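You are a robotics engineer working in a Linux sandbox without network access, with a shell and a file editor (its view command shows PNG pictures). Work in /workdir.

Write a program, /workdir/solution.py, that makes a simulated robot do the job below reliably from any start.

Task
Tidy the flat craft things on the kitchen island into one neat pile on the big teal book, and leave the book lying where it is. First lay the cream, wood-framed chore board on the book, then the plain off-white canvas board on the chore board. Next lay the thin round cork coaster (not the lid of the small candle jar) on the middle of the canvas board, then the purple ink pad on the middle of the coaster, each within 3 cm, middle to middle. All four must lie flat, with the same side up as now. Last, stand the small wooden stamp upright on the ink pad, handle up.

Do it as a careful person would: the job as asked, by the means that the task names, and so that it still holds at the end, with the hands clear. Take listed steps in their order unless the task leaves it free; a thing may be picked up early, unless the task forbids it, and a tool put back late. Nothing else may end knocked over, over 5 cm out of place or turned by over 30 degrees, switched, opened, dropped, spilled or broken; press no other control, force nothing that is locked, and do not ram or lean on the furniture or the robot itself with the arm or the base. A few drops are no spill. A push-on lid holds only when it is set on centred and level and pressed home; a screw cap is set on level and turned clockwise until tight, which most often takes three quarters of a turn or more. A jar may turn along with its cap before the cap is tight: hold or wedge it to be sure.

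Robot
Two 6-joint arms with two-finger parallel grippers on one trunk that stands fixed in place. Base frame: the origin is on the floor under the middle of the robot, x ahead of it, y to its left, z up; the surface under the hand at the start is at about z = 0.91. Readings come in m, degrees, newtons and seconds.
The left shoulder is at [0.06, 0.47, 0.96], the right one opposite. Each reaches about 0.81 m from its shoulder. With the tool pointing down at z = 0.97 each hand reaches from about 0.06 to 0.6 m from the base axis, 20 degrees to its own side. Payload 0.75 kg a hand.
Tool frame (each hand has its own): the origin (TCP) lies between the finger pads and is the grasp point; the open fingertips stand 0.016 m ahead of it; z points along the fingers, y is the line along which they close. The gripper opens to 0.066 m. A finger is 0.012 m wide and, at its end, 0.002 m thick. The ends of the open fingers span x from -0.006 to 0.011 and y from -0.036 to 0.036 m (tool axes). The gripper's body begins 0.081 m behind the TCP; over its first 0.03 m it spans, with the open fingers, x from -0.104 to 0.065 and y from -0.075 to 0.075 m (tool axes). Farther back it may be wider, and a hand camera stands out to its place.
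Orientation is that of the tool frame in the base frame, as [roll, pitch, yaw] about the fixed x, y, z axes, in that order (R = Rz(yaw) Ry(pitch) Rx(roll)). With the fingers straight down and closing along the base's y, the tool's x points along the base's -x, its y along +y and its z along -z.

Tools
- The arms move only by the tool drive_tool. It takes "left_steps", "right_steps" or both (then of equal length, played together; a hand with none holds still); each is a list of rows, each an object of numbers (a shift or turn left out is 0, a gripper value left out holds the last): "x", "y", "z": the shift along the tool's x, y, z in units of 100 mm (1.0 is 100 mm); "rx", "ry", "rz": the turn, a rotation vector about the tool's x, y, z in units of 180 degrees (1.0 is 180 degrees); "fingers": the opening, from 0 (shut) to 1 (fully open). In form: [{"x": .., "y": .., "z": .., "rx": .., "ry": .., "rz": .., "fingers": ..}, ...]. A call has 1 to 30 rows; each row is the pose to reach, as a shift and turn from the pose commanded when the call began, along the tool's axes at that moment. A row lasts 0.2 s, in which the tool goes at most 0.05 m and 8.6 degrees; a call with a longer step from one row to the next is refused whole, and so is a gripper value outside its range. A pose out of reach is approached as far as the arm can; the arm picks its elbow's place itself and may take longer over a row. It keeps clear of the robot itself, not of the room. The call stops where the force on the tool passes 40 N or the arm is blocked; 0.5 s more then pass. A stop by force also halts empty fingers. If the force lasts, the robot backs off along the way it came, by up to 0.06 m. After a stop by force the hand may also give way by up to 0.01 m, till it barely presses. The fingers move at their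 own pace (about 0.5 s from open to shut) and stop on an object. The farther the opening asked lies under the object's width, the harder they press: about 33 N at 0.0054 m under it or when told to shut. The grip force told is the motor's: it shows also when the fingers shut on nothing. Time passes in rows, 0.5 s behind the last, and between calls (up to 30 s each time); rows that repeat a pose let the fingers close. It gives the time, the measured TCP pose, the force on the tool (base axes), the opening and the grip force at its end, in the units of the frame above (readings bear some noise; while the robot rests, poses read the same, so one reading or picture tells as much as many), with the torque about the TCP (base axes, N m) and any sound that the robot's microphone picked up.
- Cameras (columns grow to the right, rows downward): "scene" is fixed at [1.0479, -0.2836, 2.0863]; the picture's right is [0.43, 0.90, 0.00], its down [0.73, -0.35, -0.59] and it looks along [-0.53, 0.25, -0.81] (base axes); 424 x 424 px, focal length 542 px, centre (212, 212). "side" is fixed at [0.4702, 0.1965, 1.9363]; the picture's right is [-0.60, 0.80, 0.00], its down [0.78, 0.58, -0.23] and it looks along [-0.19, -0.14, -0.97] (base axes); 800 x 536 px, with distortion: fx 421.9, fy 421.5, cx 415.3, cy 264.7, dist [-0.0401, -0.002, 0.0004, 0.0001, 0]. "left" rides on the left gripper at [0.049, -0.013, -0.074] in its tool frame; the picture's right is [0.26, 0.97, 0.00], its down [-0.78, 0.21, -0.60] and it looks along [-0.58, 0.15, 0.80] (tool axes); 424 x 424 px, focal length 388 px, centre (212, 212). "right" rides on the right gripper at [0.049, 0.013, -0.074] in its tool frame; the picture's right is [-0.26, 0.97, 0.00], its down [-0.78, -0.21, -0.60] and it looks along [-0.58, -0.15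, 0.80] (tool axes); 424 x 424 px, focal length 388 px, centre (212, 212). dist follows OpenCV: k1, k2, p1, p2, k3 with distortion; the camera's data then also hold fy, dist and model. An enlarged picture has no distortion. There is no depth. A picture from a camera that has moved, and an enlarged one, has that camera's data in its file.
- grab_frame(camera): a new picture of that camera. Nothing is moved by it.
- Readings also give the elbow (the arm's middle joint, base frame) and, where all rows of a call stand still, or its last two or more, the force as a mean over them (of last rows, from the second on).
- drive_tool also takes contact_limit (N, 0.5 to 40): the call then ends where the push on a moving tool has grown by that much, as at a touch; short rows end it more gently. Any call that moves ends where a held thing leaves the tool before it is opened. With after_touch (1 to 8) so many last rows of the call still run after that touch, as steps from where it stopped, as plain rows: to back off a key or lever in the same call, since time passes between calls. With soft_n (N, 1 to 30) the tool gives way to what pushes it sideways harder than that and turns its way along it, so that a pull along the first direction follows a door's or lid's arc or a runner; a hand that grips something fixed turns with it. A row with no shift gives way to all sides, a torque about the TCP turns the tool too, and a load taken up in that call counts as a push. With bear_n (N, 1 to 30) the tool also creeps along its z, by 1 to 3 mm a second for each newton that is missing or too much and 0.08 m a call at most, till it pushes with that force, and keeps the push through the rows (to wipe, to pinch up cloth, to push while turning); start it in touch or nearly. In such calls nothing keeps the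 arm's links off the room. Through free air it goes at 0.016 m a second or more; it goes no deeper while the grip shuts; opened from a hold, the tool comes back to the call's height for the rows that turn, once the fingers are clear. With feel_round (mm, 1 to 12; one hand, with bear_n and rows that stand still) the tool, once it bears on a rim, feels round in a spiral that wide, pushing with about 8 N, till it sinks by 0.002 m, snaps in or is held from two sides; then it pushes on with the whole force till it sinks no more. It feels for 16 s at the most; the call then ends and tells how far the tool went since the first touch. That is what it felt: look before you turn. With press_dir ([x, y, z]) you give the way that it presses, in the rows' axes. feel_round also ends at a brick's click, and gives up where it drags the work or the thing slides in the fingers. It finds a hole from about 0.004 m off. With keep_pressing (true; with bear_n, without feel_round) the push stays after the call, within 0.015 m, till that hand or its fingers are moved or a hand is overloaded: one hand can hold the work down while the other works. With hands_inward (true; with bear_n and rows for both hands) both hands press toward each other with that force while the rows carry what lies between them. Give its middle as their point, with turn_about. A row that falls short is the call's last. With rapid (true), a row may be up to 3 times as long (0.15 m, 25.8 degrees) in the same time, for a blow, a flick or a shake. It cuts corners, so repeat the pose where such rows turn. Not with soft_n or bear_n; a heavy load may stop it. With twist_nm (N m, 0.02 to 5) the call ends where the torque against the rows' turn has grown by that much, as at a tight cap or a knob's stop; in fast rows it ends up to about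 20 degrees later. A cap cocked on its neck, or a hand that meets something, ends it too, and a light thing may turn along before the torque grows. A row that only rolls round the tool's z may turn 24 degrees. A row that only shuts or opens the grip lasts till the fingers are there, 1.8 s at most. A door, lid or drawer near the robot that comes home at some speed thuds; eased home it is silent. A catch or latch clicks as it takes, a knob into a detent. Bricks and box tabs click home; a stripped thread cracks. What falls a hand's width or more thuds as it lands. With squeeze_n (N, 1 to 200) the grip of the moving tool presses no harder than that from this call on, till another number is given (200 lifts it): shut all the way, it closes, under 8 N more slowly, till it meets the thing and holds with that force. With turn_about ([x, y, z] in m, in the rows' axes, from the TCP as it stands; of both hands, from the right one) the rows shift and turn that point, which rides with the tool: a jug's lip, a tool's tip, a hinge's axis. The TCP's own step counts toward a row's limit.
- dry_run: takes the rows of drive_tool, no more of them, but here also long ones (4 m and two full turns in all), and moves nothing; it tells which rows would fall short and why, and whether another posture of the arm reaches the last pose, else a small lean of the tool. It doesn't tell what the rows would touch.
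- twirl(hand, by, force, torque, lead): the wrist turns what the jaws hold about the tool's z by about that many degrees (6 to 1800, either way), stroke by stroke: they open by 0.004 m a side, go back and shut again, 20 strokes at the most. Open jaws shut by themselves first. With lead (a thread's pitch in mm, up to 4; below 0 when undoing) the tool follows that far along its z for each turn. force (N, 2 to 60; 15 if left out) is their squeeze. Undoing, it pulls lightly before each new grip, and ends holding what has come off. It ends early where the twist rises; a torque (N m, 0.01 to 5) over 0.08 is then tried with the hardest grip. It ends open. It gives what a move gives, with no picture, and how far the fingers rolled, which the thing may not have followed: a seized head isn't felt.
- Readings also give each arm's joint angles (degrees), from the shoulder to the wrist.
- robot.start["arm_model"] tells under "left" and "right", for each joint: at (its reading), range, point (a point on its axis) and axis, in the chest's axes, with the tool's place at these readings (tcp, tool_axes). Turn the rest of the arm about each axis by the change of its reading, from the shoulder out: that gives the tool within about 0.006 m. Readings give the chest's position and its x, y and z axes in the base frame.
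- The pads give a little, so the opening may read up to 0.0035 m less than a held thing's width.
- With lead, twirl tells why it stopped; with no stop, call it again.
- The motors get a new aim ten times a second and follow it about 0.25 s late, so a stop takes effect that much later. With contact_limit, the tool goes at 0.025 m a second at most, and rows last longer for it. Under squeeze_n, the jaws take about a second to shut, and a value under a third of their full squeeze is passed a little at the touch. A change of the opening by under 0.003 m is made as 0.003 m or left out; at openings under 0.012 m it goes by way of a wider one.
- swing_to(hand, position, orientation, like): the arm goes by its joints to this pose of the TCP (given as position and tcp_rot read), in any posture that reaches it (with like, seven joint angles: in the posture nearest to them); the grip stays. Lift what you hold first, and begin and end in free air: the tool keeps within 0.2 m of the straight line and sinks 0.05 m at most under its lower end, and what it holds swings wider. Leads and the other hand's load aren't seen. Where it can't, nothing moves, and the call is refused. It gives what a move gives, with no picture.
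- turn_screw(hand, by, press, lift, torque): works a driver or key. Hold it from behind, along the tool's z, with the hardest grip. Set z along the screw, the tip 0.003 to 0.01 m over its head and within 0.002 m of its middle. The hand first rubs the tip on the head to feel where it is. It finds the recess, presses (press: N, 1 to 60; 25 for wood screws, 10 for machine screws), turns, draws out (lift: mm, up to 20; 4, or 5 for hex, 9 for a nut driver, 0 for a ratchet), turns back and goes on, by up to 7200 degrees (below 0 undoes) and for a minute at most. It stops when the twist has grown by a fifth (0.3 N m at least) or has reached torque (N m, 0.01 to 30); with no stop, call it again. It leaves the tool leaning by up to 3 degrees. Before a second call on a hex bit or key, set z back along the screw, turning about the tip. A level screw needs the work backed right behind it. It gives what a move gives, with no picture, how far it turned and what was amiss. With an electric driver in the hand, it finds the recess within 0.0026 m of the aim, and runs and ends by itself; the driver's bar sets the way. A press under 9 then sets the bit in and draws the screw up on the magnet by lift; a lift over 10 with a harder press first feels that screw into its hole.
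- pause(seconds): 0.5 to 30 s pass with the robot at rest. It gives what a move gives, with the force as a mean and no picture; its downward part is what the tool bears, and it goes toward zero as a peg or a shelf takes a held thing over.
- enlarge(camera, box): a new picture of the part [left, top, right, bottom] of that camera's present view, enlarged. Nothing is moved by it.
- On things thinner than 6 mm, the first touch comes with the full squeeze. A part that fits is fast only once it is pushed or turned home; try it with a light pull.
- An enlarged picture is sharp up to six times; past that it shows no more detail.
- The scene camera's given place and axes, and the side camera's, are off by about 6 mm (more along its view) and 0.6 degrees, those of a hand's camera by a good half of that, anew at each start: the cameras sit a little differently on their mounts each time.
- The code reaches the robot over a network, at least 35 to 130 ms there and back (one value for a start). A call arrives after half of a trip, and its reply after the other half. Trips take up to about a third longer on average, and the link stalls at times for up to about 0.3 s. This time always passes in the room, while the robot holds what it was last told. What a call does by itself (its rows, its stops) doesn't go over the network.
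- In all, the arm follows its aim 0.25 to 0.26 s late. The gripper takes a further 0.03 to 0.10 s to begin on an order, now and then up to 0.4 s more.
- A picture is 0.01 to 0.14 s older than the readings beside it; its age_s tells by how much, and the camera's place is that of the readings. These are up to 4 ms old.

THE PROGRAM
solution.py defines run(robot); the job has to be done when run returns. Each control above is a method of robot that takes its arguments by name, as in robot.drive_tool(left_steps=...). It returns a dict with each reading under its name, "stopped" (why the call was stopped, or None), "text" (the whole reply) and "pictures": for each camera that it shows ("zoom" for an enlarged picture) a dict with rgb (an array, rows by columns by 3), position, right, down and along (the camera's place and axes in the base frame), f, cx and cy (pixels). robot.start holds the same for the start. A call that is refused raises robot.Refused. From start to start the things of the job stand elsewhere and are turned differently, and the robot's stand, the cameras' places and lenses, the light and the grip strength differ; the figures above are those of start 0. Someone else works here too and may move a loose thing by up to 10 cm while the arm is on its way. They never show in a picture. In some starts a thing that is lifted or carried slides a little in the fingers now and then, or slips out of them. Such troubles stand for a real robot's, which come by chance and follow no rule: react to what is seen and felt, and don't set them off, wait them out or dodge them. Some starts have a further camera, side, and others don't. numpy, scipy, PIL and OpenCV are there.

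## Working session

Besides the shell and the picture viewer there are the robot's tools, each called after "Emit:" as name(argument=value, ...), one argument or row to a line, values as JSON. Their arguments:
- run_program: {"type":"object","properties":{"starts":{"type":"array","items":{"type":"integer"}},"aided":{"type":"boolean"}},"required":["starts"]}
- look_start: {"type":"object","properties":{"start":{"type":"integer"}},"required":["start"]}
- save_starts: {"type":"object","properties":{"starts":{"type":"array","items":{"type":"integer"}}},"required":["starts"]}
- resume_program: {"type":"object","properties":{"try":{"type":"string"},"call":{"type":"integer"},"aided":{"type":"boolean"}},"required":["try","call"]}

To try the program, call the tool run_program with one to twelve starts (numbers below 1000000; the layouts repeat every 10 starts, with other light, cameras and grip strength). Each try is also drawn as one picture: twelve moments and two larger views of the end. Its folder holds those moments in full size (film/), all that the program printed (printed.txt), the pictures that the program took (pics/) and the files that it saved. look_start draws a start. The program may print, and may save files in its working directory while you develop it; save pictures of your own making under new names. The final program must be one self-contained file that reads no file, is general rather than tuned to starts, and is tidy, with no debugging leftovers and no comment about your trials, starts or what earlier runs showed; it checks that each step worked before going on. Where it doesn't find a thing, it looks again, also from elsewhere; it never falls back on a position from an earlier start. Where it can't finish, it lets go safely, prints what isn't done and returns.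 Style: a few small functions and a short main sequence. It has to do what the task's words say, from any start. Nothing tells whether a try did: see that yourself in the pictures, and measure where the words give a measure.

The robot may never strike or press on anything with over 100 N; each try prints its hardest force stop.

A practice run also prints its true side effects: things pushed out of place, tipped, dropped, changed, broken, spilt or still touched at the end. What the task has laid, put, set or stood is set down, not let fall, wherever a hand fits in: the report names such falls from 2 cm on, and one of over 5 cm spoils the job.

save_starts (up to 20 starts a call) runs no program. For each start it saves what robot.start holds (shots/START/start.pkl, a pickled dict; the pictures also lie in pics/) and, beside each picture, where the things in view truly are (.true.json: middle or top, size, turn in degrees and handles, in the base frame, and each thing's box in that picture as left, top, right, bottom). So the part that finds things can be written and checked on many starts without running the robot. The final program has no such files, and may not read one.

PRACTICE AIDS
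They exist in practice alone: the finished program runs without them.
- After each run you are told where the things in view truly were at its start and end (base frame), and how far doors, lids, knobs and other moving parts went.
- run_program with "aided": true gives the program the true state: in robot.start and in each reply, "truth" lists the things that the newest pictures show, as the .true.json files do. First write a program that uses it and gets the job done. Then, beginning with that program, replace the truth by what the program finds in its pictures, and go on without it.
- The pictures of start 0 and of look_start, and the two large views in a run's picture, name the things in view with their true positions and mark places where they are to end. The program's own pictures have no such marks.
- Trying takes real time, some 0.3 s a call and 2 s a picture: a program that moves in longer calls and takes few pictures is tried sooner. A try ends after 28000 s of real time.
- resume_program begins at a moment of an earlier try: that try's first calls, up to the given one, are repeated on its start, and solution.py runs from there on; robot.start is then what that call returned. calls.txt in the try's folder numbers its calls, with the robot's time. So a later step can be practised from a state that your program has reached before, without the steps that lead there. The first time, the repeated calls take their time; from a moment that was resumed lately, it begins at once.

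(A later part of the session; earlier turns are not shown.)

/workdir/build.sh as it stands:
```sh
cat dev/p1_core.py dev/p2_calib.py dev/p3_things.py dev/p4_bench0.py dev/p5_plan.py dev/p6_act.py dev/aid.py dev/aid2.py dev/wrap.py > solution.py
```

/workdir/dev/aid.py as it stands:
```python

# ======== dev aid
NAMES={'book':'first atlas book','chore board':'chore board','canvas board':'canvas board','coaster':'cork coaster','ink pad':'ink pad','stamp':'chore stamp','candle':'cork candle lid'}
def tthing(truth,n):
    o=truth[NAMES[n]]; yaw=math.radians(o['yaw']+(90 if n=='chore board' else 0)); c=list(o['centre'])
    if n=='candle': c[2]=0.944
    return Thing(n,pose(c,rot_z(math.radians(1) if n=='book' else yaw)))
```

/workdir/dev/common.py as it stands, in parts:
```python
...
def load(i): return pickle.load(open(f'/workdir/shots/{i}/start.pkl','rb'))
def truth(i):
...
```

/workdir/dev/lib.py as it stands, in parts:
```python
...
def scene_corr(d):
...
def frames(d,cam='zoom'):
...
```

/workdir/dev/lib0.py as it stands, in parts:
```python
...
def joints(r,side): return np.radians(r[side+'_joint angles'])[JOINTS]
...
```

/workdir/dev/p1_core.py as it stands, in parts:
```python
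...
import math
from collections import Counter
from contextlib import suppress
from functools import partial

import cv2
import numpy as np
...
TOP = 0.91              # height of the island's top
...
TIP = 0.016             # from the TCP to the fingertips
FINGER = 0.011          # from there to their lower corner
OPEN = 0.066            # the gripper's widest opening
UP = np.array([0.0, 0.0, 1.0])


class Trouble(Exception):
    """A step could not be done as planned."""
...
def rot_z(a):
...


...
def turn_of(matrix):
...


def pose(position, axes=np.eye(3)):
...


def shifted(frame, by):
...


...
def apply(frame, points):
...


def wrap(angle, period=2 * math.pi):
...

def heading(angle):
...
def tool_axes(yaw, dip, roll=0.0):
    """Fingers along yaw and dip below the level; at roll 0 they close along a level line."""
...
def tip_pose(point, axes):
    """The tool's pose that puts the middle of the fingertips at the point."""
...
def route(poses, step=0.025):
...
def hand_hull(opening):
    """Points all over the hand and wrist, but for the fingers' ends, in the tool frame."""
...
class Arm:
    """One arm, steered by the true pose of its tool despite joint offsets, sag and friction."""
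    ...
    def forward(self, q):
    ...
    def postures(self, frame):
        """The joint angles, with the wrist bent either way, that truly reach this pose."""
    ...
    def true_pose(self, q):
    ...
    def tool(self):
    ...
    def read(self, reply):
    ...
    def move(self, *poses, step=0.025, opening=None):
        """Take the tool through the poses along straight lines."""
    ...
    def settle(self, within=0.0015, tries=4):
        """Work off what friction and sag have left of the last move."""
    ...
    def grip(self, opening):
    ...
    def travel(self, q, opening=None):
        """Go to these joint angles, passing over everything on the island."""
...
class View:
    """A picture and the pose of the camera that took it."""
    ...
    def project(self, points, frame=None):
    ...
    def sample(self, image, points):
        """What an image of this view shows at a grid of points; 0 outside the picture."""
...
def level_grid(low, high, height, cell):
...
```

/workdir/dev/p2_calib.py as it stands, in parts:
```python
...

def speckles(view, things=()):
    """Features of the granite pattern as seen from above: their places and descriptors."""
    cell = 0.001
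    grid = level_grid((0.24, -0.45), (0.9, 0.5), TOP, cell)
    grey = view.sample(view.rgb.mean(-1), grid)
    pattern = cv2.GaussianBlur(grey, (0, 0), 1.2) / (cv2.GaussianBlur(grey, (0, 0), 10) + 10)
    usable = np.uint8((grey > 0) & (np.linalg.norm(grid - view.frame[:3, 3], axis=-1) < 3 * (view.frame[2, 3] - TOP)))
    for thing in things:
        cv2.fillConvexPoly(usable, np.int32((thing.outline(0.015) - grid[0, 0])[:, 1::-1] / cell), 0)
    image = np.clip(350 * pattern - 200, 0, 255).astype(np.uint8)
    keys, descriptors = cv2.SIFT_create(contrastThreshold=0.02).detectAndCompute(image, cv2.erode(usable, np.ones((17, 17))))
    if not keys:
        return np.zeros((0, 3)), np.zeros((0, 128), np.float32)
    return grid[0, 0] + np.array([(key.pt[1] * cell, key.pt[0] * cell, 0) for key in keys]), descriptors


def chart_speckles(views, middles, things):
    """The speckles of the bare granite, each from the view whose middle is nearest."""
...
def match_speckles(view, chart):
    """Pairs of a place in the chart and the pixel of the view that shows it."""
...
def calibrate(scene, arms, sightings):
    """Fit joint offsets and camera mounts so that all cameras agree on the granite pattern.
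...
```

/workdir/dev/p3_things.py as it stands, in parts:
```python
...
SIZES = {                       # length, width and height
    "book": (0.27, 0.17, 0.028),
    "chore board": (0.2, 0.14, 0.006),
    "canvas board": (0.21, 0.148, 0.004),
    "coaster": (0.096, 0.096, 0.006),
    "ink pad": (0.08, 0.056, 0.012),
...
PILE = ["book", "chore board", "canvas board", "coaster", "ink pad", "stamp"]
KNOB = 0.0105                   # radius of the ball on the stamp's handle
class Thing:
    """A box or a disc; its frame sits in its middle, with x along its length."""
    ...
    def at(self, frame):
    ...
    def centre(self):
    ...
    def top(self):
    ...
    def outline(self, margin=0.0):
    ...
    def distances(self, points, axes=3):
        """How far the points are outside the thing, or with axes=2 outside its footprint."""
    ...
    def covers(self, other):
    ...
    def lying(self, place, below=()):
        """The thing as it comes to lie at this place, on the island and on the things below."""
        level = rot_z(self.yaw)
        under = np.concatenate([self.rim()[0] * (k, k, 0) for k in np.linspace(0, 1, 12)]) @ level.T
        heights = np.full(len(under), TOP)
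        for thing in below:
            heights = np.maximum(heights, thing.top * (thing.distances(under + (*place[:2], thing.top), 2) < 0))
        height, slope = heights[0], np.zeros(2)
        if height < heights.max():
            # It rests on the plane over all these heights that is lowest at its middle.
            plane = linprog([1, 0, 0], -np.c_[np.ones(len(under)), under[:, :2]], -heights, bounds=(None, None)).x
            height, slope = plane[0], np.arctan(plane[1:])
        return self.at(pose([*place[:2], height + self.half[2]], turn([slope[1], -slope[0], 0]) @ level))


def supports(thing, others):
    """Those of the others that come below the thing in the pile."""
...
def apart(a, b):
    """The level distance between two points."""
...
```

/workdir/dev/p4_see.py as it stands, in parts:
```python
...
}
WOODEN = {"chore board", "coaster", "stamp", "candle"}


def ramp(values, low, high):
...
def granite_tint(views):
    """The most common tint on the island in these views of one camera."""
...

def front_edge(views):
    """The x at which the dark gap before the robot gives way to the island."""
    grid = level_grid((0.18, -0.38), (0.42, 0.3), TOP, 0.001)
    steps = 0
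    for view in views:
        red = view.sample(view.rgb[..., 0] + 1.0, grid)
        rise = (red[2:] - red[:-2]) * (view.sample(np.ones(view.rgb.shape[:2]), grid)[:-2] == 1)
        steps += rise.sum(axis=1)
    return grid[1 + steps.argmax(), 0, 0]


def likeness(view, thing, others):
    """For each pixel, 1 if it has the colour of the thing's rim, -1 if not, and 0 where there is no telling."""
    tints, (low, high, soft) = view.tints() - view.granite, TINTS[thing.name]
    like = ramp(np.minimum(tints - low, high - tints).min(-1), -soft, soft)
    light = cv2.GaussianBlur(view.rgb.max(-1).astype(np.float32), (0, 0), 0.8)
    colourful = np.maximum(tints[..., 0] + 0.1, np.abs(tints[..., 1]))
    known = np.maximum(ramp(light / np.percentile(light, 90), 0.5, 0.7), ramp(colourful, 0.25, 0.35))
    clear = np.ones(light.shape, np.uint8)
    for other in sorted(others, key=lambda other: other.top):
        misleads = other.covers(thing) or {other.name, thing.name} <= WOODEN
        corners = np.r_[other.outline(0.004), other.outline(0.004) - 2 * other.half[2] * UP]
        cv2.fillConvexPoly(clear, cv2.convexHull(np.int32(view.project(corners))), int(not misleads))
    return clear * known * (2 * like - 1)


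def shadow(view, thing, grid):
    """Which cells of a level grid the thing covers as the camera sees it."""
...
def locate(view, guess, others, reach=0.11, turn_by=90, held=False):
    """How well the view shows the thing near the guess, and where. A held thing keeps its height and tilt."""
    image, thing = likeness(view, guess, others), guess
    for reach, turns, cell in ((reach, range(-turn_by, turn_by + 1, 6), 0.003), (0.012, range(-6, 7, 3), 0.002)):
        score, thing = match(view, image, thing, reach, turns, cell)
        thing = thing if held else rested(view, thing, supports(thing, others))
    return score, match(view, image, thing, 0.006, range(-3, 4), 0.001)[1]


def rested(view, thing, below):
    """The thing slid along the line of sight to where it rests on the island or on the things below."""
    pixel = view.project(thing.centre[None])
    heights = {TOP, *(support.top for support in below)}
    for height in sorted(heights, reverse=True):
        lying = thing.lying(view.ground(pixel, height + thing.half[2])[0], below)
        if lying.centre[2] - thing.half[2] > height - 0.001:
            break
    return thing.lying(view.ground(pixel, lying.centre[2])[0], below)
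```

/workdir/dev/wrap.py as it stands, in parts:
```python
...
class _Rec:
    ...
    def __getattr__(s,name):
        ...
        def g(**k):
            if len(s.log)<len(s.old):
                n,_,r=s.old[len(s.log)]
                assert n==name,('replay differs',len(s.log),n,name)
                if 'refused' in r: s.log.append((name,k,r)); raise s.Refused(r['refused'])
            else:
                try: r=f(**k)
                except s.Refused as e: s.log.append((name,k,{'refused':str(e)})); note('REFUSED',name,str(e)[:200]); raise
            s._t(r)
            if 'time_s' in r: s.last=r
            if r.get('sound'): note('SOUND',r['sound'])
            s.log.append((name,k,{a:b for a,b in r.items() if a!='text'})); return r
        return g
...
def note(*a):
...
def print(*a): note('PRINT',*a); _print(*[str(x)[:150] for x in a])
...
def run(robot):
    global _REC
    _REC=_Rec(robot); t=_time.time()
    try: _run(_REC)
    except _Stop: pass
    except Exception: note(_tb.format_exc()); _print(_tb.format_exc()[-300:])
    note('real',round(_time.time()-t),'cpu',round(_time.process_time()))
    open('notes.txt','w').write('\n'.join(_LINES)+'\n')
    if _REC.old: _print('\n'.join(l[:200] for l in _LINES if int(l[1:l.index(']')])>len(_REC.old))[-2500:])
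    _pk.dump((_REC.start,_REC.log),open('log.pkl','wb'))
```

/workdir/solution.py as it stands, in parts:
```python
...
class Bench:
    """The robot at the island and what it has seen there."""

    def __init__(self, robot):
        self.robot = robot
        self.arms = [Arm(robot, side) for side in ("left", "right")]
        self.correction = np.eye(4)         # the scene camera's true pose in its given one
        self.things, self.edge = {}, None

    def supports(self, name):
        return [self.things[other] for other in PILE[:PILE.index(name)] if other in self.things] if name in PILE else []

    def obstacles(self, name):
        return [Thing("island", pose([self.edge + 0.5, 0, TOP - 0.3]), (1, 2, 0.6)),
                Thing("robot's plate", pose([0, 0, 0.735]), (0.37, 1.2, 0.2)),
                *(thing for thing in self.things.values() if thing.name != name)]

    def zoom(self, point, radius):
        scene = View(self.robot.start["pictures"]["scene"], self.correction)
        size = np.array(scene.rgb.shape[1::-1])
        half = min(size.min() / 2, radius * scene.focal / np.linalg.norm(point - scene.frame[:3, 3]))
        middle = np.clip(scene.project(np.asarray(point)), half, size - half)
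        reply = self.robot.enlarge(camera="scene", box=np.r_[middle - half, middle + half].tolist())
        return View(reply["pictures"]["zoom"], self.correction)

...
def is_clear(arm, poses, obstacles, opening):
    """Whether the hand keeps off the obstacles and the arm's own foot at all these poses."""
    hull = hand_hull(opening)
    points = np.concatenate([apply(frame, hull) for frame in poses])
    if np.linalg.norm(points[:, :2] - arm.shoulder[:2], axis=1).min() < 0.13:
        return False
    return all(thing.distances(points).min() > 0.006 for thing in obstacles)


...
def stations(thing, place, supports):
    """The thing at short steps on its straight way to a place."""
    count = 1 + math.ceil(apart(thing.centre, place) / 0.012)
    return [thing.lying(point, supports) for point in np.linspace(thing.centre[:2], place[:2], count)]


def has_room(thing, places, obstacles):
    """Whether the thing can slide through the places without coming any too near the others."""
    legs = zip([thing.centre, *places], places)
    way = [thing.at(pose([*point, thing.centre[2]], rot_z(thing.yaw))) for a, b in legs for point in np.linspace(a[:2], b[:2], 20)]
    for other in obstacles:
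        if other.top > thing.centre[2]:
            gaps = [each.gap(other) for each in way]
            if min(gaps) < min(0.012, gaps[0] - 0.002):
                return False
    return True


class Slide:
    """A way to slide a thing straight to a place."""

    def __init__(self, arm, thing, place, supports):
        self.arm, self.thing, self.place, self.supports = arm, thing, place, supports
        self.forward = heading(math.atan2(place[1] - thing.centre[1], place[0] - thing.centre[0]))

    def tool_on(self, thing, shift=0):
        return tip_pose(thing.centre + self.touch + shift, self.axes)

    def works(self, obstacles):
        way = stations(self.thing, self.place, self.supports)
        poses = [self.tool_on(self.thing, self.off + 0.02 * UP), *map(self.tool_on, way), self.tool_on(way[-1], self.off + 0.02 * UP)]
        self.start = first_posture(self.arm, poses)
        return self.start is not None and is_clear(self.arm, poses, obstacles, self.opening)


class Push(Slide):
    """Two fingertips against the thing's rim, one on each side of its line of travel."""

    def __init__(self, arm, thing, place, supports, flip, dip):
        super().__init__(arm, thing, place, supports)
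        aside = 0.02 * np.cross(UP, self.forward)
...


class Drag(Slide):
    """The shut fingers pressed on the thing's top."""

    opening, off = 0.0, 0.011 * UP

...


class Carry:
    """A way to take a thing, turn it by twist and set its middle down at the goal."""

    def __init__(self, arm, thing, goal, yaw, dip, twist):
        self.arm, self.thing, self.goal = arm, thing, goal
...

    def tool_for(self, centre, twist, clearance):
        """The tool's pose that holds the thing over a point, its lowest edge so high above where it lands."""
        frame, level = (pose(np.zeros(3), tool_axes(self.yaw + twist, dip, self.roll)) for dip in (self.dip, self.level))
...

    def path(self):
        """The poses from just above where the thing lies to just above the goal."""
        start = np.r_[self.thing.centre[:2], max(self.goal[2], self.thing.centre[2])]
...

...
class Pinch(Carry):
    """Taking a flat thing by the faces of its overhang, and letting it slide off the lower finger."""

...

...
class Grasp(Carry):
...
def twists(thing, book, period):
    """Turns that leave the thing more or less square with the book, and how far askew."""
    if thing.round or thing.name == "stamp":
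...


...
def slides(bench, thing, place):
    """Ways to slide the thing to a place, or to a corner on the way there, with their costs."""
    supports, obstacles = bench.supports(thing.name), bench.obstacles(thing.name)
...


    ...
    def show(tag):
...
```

```bash
cd /workdir; ls runs/010_start12/pics | head -60; ls runs/010_start12/film; cat runs/010_start12/calls.txt | tail -5
```

```text
089_zoom.json
089_zoom.png
091_left.json
091_left.png
094_zoom.json
094_zoom.png
095_left.json
095_left.png
097_zoom.json
097_zoom.png
098_left.json
098_left.png
100_zoom.json
100_zoom.png
101_left.json
101_left.png
104_zoom.json
104_zoom.png
105_left.json
105_left.png
107_zoom.json
107_zoom.png
108_left.json
108_left.png
110_zoom.json
110_zoom.png
111_left.json
111_left.png
113_zoom.json
113_zoom.png
114_left.json
114_left.png
117_zoom.json
117_zoom.png
118_left.json
118_left.png
120_zoom.json
120_zoom.png
121_left.json
121_left.png
00_83s.png
01_83s.png
02_89s.png
03_89s.png
04_95s.png
05_95s.png
06_101s.png
07_101s.png
08_107s.png
09_107s.png
10_109s.png
11_109s.png
99 107.0 s enlarge
100 107.2 s grab_frame
101 108.2 s drive_tool
102 108.3 s enlarge
103 108.5 s grab_frame
```

View /workdir/runs/007_start10/film.png

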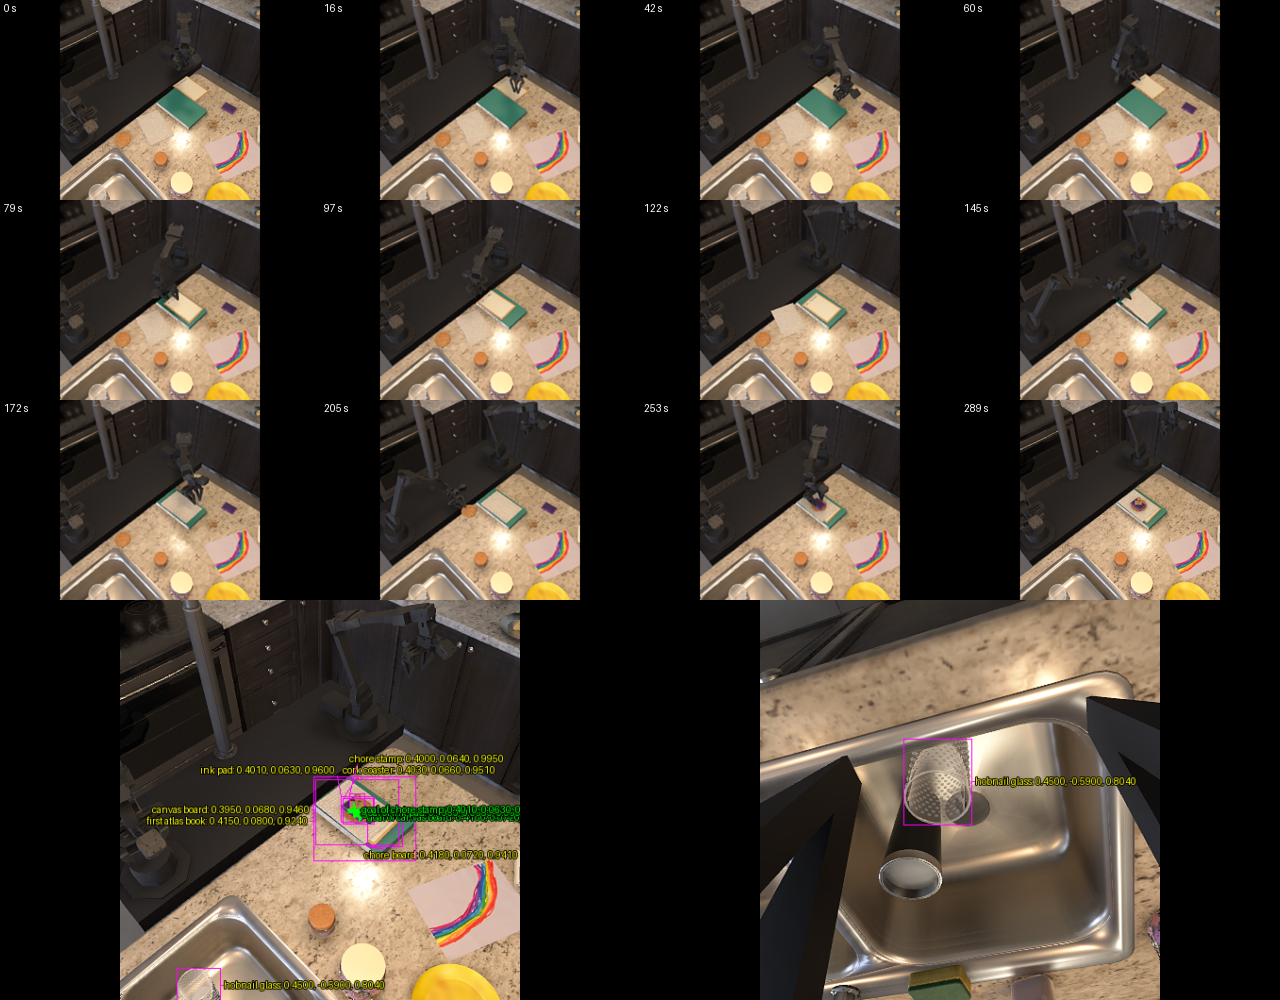

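```bash
cd /workdir; cat > /tmp/t1.py <<'E'
import os; os.environ['PARTS']='p1_core p2_calib p3_things p4_see aid'
exec(open('/workdir/dev/lib.py').read())
np.set_printoptions(precision=3,suppress=True,linewidth=200)
for d in sorted(glob.glob('runs/00[67]*')):
    s,log=pickle.load(open(d+'/log.pkl','rb')); F=list(frames(d)); C=scene_corr(d)
    T=F[0][2]; bx=T['first atlas book']['centre'][0]
    g=[granite_tint([View(s['pictures']['scene'])]),granite_tint([View(f[1]) for f in F[:3]])]
    H=[granite_tint([View(f[1]) for f in list(frames(d,c))[:4]]) for c in('left','right')]
    print(d,*g,*H,'edge',round(front_edge([View(f[1],C) for f in F[:2]])-(bx-.155),4), [round(float(front_edge([View(f[1],C)])-(bx-.155)),4) for f in F[:2]])
E
python3 /tmp/t1.py
```

```text
runs/006_start1 [ 0.398 -0.054] [ 0.404 -0.062] [ 0.34  -0.065] [ 0.464 -0.069] edge 0.001 [0.002, 0.001]
runs/006_start3 [ 0.391 -0.081] [ 0.386 -0.088] [ 0.249 -0.036] [ 0.387 -0.036] edge 0.007 [0.006, 0.007]
runs/006_start6 [ 0.352 -0.067] [ 0.362 -0.078] [ 0.379 -0.059] [ 0.358 -0.074] edge -0.002 [-0.003, 0.0]
runs/006_start9 [ 0.52 -0.05] [ 0.517 -0.062] [ 0.295 -0.076] [ 0.375 -0.1  ] edge 0.003 [0.009, 0.003]
runs/007_start10 [ 0.387 -0.069] [ 0.394 -0.081] [ 0.39  -0.033] [ 0.375 -0.085] edge 0.005 [-0.025, 0.005]
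runs/007_start11 [ 0.446 -0.051] [ 0.457 -0.059] [ 0.367 -0.072] [ 0.472 -0.081] edge 0.001 [0.001, 0.001]
runs/007_start12 [ 0.434 -0.086] [ 0.444 -0.096] [ 0.417 -0.065] [ 0.455 -0.089] edge 0.001 [0.001, 0.006]
runs/007_start14 [ 0.447 -0.079] [ 0.456 -0.085] [ 0.35  -0.039] [ 0.425 -0.086] edge 0.012 [-0.003, 0.012]
runs/007_start15 [0.433 0.009] [ 0.437 -0.001] [ 0.312 -0.045] [ 0.432 -0.096] edge 0.007 [-0.003, 0.007]
runs/007_start16 [ 0.374 -0.076] [ 0.384 -0.088] [ 0.406 -0.064] [ 0.373 -0.132] edge 0.001 [0.003, 0.0]
runs/007_start17 [ 0.36  -0.045] [ 0.348 -0.05 ] [ 0.335 -0.055] [ 0.422 -0.075] edge 0.003 [0.004, 0.003]
runs/007_start18 [ 0.377 -0.056] [ 0.379 -0.064] [ 0.346 -0.064] [ 0.369 -0.097] edge 0.01 [0.01, 0.009]
```

```bash
cd /workdir; cat > /tmp/t1.py <<'E'
import os; os.environ['PARTS']='p1_core p2_calib p3_things p4_see aid'
exec(open('/workdir/dev/lib.py').read())
np.set_printoptions(precision=1,suppress=True,linewidth=200)
ims=[]
for d in sorted(glob.glob('runs/00[67]*')):
    s,log=pickle.load(open(d+'/log.pkl','rb')); F=list(frames(d)); C=scene_corr(d)
    T=F[0][2]; bx=T['first atlas book']['centre'][0]
    G=granite_tint([View(f[1]) for f in F[:3]]); V=[View(f[1],C,G) for f in F[:3]]
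    th={n:tthing(T,n) for n in NAMES if NAMES[n] in T}; out=[]
    for n in ('book','chore board','canvas board','coaster'):
        r=[locate(v,th[n],[t for k,t in th.items() if k!=n],0.04) for v in V]; sc,f=max(r,key=lambda r:r[0])
        out.append(f'{n[:4]} {sc:.2f} {(f.centre-th[n].centre)[:2]*1000}')
    print(d[5:],'edge',round(1000*(front_edge(V[:2])-(bx-.155))),*out)
    g=level_grid((bx-.155-.04,-.4),(bx-.155+.04,.45),TOP,.001)
    a,b=[np.dstack([v.sample(v.rgb[...,k],g) for k in range(3)]) for v in V[:2]]
    im=np.where((g[...,1]>0.02)[...,None],a,b); im[40,::6]=(255,0,0); im[:2]=255; ims.append(im)
cv2.imwrite('/tmp/s.png',np.uint8(np.vstack(ims))[...,::-1])
E
python3 /tmp/t1.py
```

```text
006_start1 edge 1 book 0.39 [-5. -1.] chor 0.70 [-5. -3.] canv 0.67 [-5. -3.] coas 0.46 [-4. -1.]
006_start3 edge 7 book 0.39 [-4.  1.] chor 0.59 [-2.  3.] canv 0.76 [-2.  2.] coas 0.64 [-1.  3.]
006_start6 edge -2 book 0.41 [-5.  2.] chor 0.61 [-3.  0.] canv 0.62 [-8.  1.] coas 0.69 [-7.6  1.4]
006_start9 edge 3 book 0.35 [-6. -3.] chor 0.77 [ 2. -7.] canv 0.63 [-5. -6.] coas 0.69 [-6. -6.]
007_start10 edge 5 book 0.28 [-11.  19.] chor 0.49 [-6.  6.] canv 0.68 [-1.  2.] coas 0.82 [2. 3.]
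007_start11 edge 1 book 0.32 [-7.  6.] chor 0.61 [-4. -3.] canv 0.76 [-5. -4.] coas 0.82 [-4. -3.]
007_start12 edge 1 book 0.26 [-7. 14.] chor 0.72 [1. 0.] canv 0.53 [-2.  0.] coas 0.76 [0. 1.]
007_start14 edge 12 book 0.37 [0. 2.] chor 0.42 [-1.  3.] canv 0.80 [4. 2.] coas 0.80 [6. 3.]
007_start15 edge 7 book 0.42 [-3. -2.] chor 0.44 [-2. -2.] canv 0.70 [ 0. -1.] coas 0.81 [ 2. -1.]
007_start16 edge 1 book 0.30 [-5. -2.] chor 0.53 [-3.  1.] canv 0.67 [-7.  1.] coas 0.71 [-6.5  1.1]
007_start17 edge 3 book 0.45 [-7. -0.] chor 0.60 [-5.  1.] canv 0.71 [-6. -1.] coas 0.63 [-5. -0.]
007_start18 edge 10 book 0.37 [2. 2.] chor 0.57 [4. 5.] canv 0.76 [3. 3.] coas 0.80 [6. 4.]
```

View /tmp/s.png

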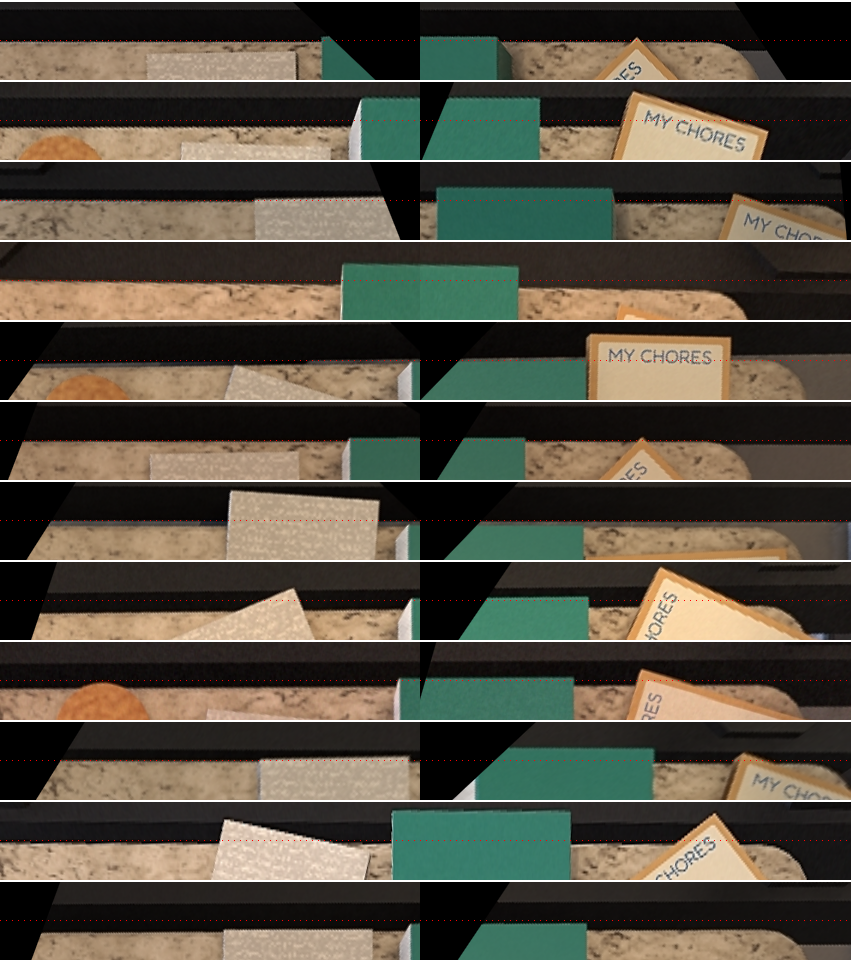

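```bash
cd /workdir; python3 - <<'E'
import re
s=open('dev/p4_see.py').read()
a=s.index('def front_edge'); b=s.index('def likeness')
s=s[:a]+s[b:]
s+='''

def front_edge(views, things):
    """Slope and intercept of the line x(y) along which the granite ends at the dark gap before the robot."""
    grid = level_grid((0.18, -0.38), (0.42, 0.42), TOP, 0.001)
    rise = 0
    for view in views:
        hidden = (view.sample(np.ones(view.rgb.shape[:2]), grid) < 1) + sum(shadow(view, thing, grid) for thing in things)
        bare = cv2.dilate(np.float32(hidden), np.ones((9, 9))) == 0
        rise = rise + bare * np.gradient(view.sample(view.rgb[..., 0], grid), axis=0)
    fits = []
    for slope in np.arange(-0.03, 0.031, 0.003):
        sheared = cv2.warpAffine(rise, np.array([[1, 0, 0], [-slope, 1, -1000 * slope * grid[0, 0, 1]]]), rise.shape[::-1])
        sums = sheared.sum(axis=1)
        fits.append((sums.max(), slope, grid[sums.argmax(), 0, 0] - BEVEL))
    return max(fits)[1:]
'''
s=s.replace('WOODEN = {"chore board", "coaster", "stamp", "candle"}\n','WOODEN = {"chore board", "coaster", "stamp", "candle"}\nBEVEL = 0.006                   # how far the island\'s rounded front stands out beyond the edge that shows\n')
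open('dev/p4_see.py','w').write(s)
s=open('dev/p3_things.py').read()
s=s.replace('''thing.top * (thing.distances(under + (*place[:2], thing.top), 2) < 0))''','''thing.top * (thing.distances(under + (*place[:2], thing.top), 2) < -0.004))''')
open('dev/p3_things.py','w').write(s)
E
cat > /tmp/t1.py <<'E'
import os; os.environ['PARTS']='p1_core p2_calib p3_things p4_see aid'
exec(open('/workdir/dev/lib.py').read())
np.set_printoptions(precision=1,suppress=True,linewidth=200)
ims=[]
for d in sorted(glob.glob('runs/00[67]*')):
    s,log=pickle.load(open(d+'/log.pkl','rb')); F=list(frames(d)); C=scene_corr(d)
    T=F[0][2]; bx=T['first atlas book']['centre'][0]
    G=granite_tint([View(f[1]) for f in F[:3]]); V=[View(f[1],C,G) for f in F[:3]]
    th={n:tthing(T,n) for n in NAMES if NAMES[n] in T}; out=[]; seen=[th['book']]
    for n in ('chore board','canvas board','coaster'):
        r=[locate(v,th[n],[t for k,t in th.items() if k!=n],0.04) for v in V]; sc,f=max(r,key=lambda r:r[0]); seen.append(f)
    e=front_edge(V[:2],seen)
    print(d[5:],np.round(e,3),[round(1000*((f.centre[0]-np.polyval(e,f.centre[1]))-(th[f.name].centre[0]-bx+.155))) for f in seen[1:]])
    g=level_grid((bx-.155-.04,-.4),(bx-.155+.04,.45),TOP,.001); g[...,0]+=np.polyval(e,g[...,1])-(bx-.155)
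    a,b=[np.dstack([v.sample(v.rgb[...,k],g) for k in range(3)]) for v in V[:2]]
    im=np.where((g[...,1]>0.02)[...,None],a,b); im[40,::6]=(255,0,0); im[:2]=255; ims.append(im)
cv2.imwrite('/tmp/s.png',np.uint8(np.vstack(ims))[...,::-1])
E
python3 /tmp/t1.py
```

```text
006_start1 [-0.   0.3] [0, 0, 1]
006_start3 [-0.   0.3] [-3, -3, -2]
006_start6 [0.  0.3] [-1, -4, -2]
006_start9 [0.  0.3] [-2, -2, -1]
007_start10 [-0.   0.3] [3, 1, 0]
007_start11 [-0.   0.3] [1, 0, 1]
007_start12 [-0.   0.3] [6, 3, 5]
007_start14 [-0.   0.3] [0, -1, -1]
007_start15 [-0.   0.3] [0, -1, 0]
007_start16 [0.  0.3] [-1, -3, -1]
007_start17 [-0.   0.3] [-2, -3, -2]
007_start18 [-0.   0.3] [0, -2, 0]
```

View /tmp/s.png

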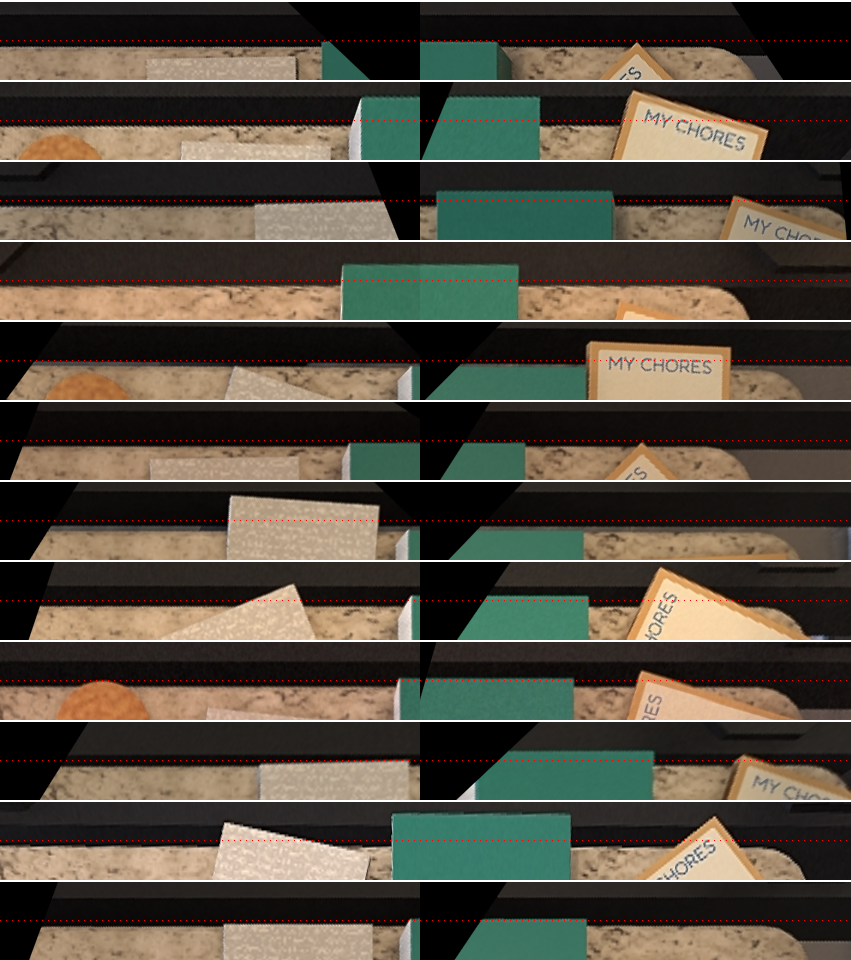

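```bash
cd /workdir; sed -i 's/np.gradient(view.sample(view.rgb\[..., 0\], grid), axis=0)/np.gradient(view.sample(view.rgb @ [1, 0, -0.8], grid), axis=0)/' dev/p4_see.py; python3 /tmp/t1.py
cat > dev/p4b_bench.py <<'E'


class Bench:
    """The robot at the island and what it has seen there."""

    TILES = np.array([(0.45, 0.22, TOP), (0.45, -0.2, TOP), (0.68, 0.15, TOP)])     # middles of the enlarged pictures
    LOOKOUTS = [((0.5, 0.22, 1.08), (-20, 80, 0)), ((0.42, 0.3, 1.1), (-60, 85, 50)),
                ((0.38, 0.25, 1.12), (0, 40, 90)), ((0.48, 0.1, 1.12), (-50, 45, 80))]      # of the left hand
    SURE, LIKELY = 0.25, 0.12       # scores of a thing seen in full, and of one seen in part

    def __init__(self, robot):
        self.robot = robot
        self.arms = [Arm(robot, side) for side in ("left", "right")]
        self.mount = np.eye(4)      # the scene camera's true pose in its given one
        self.granite, self.things, self.front = {}, {}, None

    def edge(self, y):
        """The x of the island's front at this y."""
        return np.polyval(self.front, y)

    def others(self, name):
        return [thing for thing in self.things.values() if thing.name != name]

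    def covered(self, thing):
        return any(other.covers(thing) for other in self.others(thing.name))

    def obstacles(self, name):
        return [Thing("island", pose([self.edge(0) + 0.5, 0, TOP - 0.3]), (1, 2, 0.6)),
                Thing("robot's plate", pose([0, 0, 0.735]), (0.37, 1.2, 0.2)), *self.others(name)]

    def park(self):
        for arm in self.arms:
            arm.park()

    def scene(self):
        return View(self.robot.start["pictures"]["scene"], self.mount)

    def zoom(self, point, radius):
        """An enlarged picture of what the scene camera sees round a point."""
        scene = self.scene()
        size = np.array(scene.rgb.shape[1::-1])
        half = min(size.min() / 2, radius * scene.focal / np.linalg.norm(point - scene.frame[:3, 3]))
        middle = np.clip(scene.project(point), half, size - half)
        reply = self.robot.enlarge(camera="scene", box=np.r_[middle - half, middle + half].tolist())
        return View(reply["pictures"]["zoom"], self.mount, self.granite.get("scene"))

    def tiles(self):
        return [self.zoom(point, 0.24) for point in self.TILES]

    def close_up(self, thing):
        return self.zoom(thing.centre, np.linalg.norm(thing.half) + 0.09)

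    def hand_view(self, arm):
        view = View(self.robot.grab_frame(camera=arm.side)["pictures"][arm.side], arm.mount, self.granite.get(arm.side))
        view.frame = arm.tool @ np.linalg.inv(arm.forward(arm.q)) @ view.frame
        return view

    def lookouts(self, arm):
        """Take the hand round over the island; gives the view and the joint angles at each stop."""
        stops, side = [], -arm.inward
        for (x, y, z), (yaw, dip, roll) in self.LOOKOUTS:
            frame = pose([x, side * y, z], tool_axes(*np.radians([side * yaw, dip, side * roll])))
            arm.travel(min(arm.postures(frame), key=lambda q: np.abs(q - arm.q).sum()))
            arm.read(self.robot.pause(seconds=0.5))
            stops.append((self.hand_view(arm), arm.q))
        arm.park()
        return stops

    def survey(self):
        """Find the things, calibrate the arms and cameras on the granite, and find the island's front edge."""
        self.park()
        self.granite["scene"] = granite_tint(self.tiles())
        tiles = self.tiles()
        for name in SIZES:
            self.search(name, tiles)
        chart, sightings = chart_speckles(tiles, self.TILES, self.things.values()), []
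        for arm in self.arms:
            stops = self.lookouts(arm)
            self.granite[arm.side] = granite_tint([view for view, _ in stops])
            found = [(arm, q, view, *pairs) for view, q in stops if (pairs := match_speckles(view, chart))]
            note('speckles', arm.side, [len(each[3]) for each in found])
            if len(found) < 2:
                raise Trouble(f"the {arm.side} hand's camera can't make out the island")
            sightings += found
        self.mount = calibrate(tiles[0], self.arms, sightings)
        self.refresh()
        self.front = front_edge(self.tiles()[:2], self.things.values())
        note_survey(self)

    def check(self, guess):
        """Look closely for a thing near the guess, and keep its place if it is there."""
        score, thing = locate(self.close_up(guess), guess, self.others(guess.name))
        note_seen('check', score, thing)
        if score > self.SURE:
            self.things[thing.name] = thing
        return score > self.SURE

    def search(self, name, views):
        """Look for a thing all over these views, and closely at the likeliest places."""
        anywhere = Thing(name, np.eye(4)).lying((0.5, 0.03))
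        fits = sorted((locate(view, anywhere, self.others(name), reach=0.45) for view in views), key=lambda fit: -fit[0])
        return any(self.check(thing) for score, thing in fits if score > self.LIKELY)

    def refresh(self):
        """With the arms parked, look for each thing where it was, and failing that all over the island."""
        self.park()
        for name in reversed(SIZES):
            known = self.things.get(name)
            if not (known and (self.check(known) or self.covered(known))):
                self.things.pop(name, None)
                self.search(name, self.tiles())
        for name in PILE:
            if name in self.things:
                self.things[name] = rested(self.scene(), self.things[name], self.others(name))

    def find(self, name):
        """The thing; the hands' cameras look for what the scene camera hasn't shown."""
        for arm in self.arms:
            if name not in self.things:
                self.search(name, [view for view, _ in self.lookouts(arm)])
        if name not in self.things:
            raise Trouble(f"the {name} is not to be found")
        return self.things[name]

    def glance(self, guess, arm=None, reach=0.11, held=False):
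        """Where a thing is with a hand at it, by the scene camera or this arm's; the guess where it doesn't show."""
        view = self.hand_view(arm) if arm else self.close_up(guess)
        score, thing = locate(view, guess, self.others(guess.name), reach, 18, held)
        note_seen('glance ' + ('hand' if arm else 'scene') + ' held' * held, score, thing, guess)
        return thing if score > self.LIKELY else guess
E
python3 - <<'E'
s=open('/workdir/dev/p4_see.py').read()
s=s.replace("rested(view, thing, supports(thing, others))","rested(view, thing, others)")
s=s.replace('''def rested(view, thing, below):
    """The thing slid along the line of sight to where it rests on the island or on the things below."""
    pixel = view.project(thing.centre[None])
''','''def rested(view, thing, others):
    """The thing slid along the line of sight to where it rests on the island or on the pile."""
    pixel, below = view.project(thing.centre[None]), supports(thing, others)
''')
open('/workdir/dev/p4_see.py','w').write(s)
E
cat > dev/p5_plan.py <<'E'


# ---------------------------------------------------------------- planning

def is_clear(arm, poses, obstacles, opening):
    """Whether the hand keeps off the obstacles and the arm's own foot at all these poses."""
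    hull = hand_hull(opening)
    points = np.concatenate([apply(frame, hull) for frame in poses])
    if np.linalg.norm(points[:, :2] - arm.shoulder[:2], axis=1).min() < 0.13:
        return False
    return all(thing.distances(points).min() > 0.006 for thing in obstacles)


def smooth_track(arm, poses):
    """The joint angles with which the arm follows the poses smoothly, or None."""
    if not all(arm.postures(frame) for frame in poses):
        return None
    for q in sorted(arm.postures(poses[0]), key=lambda q: abs(q[3])):
        track = arm.track(route(poses), q)
        if track is not None and min(abs(p[4]) for p in track) > 0.2:
            return [q, *track]
    return None


def stations(thing, place, below):
    """The thing at short steps on its straight way to a place."""
    count = 1 + math.ceil(apart(thing.centre, place) / 0.012)
    return [thing.lying(point, below) for point in np.linspace(thing.centre[:2], place[:2], count)]


def has_room(thing, places, obstacles):
    """Whether the thing can slide through the places without coming any too near the others."""
    legs = zip([thing.centre, *places], places)
    way = [thing.at(pose([*point, thing.centre[2]], rot_z(thing.yaw)))
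           for a, b in legs for point in np.linspace(a[:2], b[:2], 20)]
    for other in obstacles:
        if other.top > thing.centre[2] and not other.covers(thing):
            gaps = [each.gap(other) for each in way]
            if min(gaps) < min(0.012, gaps[0] - 0.002):
                return False
    return True


class Slide:
    """A way to slide a thing straight to a place."""

    def __init__(self, arm, thing, place, below):
        self.arm, self.thing, self.place, self.below = arm, thing, place, below
        self.forward = heading(math.atan2(place[1] - thing.centre[1], place[0] - thing.centre[0]))

    def tool_on(self, thing, shift=0):
        return tip_pose(thing.centre + self.touch + shift, self.axes)

    def works(self, obstacles):
        way, above = stations(self.thing, self.place, self.below), self.off + 0.02 * UP
        poses = [self.tool_on(self.thing, above), *map(self.tool_on, way), self.tool_on(way[-1], above)]
        self.joints = smooth_track(self.arm, poses)
        return self.joints is not None and is_clear(self.arm, poses, obstacles, self.opening)


class Push(Slide):
    """Two fingertips against the thing's rim, one on each side of its line of travel."""

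    def __init__(self, arm, thing, place, below, flip, dip):
        super().__init__(arm, thing, place, below)
        aside = 0.02 * np.cross(UP, self.forward)
        a, b = (side - thing.run(thing.centre + side, -self.forward) * self.forward for side in (aside, -aside))
        inward = np.cross(a - b, UP) / np.linalg.norm(a - b)
        self.axes = tool_axes(math.atan2(inward[1], inward[0]) + flip, dip)
        self.opening, self.off = min(OPEN, np.linalg.norm(a - b)), 0.004 * UP - 0.012 * self.forward
        # The tips brush the island and reach down past the overhanging canvas, but keep clear of other layers.
        height = -0.001 if thing.top < TOP + 0.02 else -0.002 if thing.name == "canvas board" else 0.0025
        self.touch = (a + b) / 2 - 0.006 * inward + (height + FINGER * math.cos(dip) - thing.half[2]) * UP


class Drag(Slide):
    """The shut fingers pressed on the thing's top."""

    opening, off = 0.0, 0.011 * UP

    def __init__(self, arm, thing, place, below, yaw, dip):
        super().__init__(arm, thing, place, below)
        self.axes = tool_axes(yaw, dip)
        self.touch = np.array([0.3 * thing.half[1], 0, thing.half[2] + FINGER * math.cos(dip) - 0.007])


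class Carry:
    """A way to take a thing, turn it by twist and set its middle down at the goal.

    Its approach holds a pose above the thing, one close to it and the grasp; held is the thing's pose in the tool."""

    def __init__(self, arm, thing, goal, yaw, dip, twist):
        self.arm, self.thing, self.goal = arm, thing, goal
        self.yaw, self.dip, self.twist = yaw, dip, twist

    def tool_for(self, centre, twist, clearance):
        """The tool's pose that holds the thing over a point, its lowest edge so high above where it lands."""
        frame, level = (pose(np.zeros(3), tool_axes(self.yaw + twist, dip, self.roll)) for dip in (self.dip, self.level))
        rim = self.thing.rim()[0]
        hanging = apply(frame @ self.held, rim)
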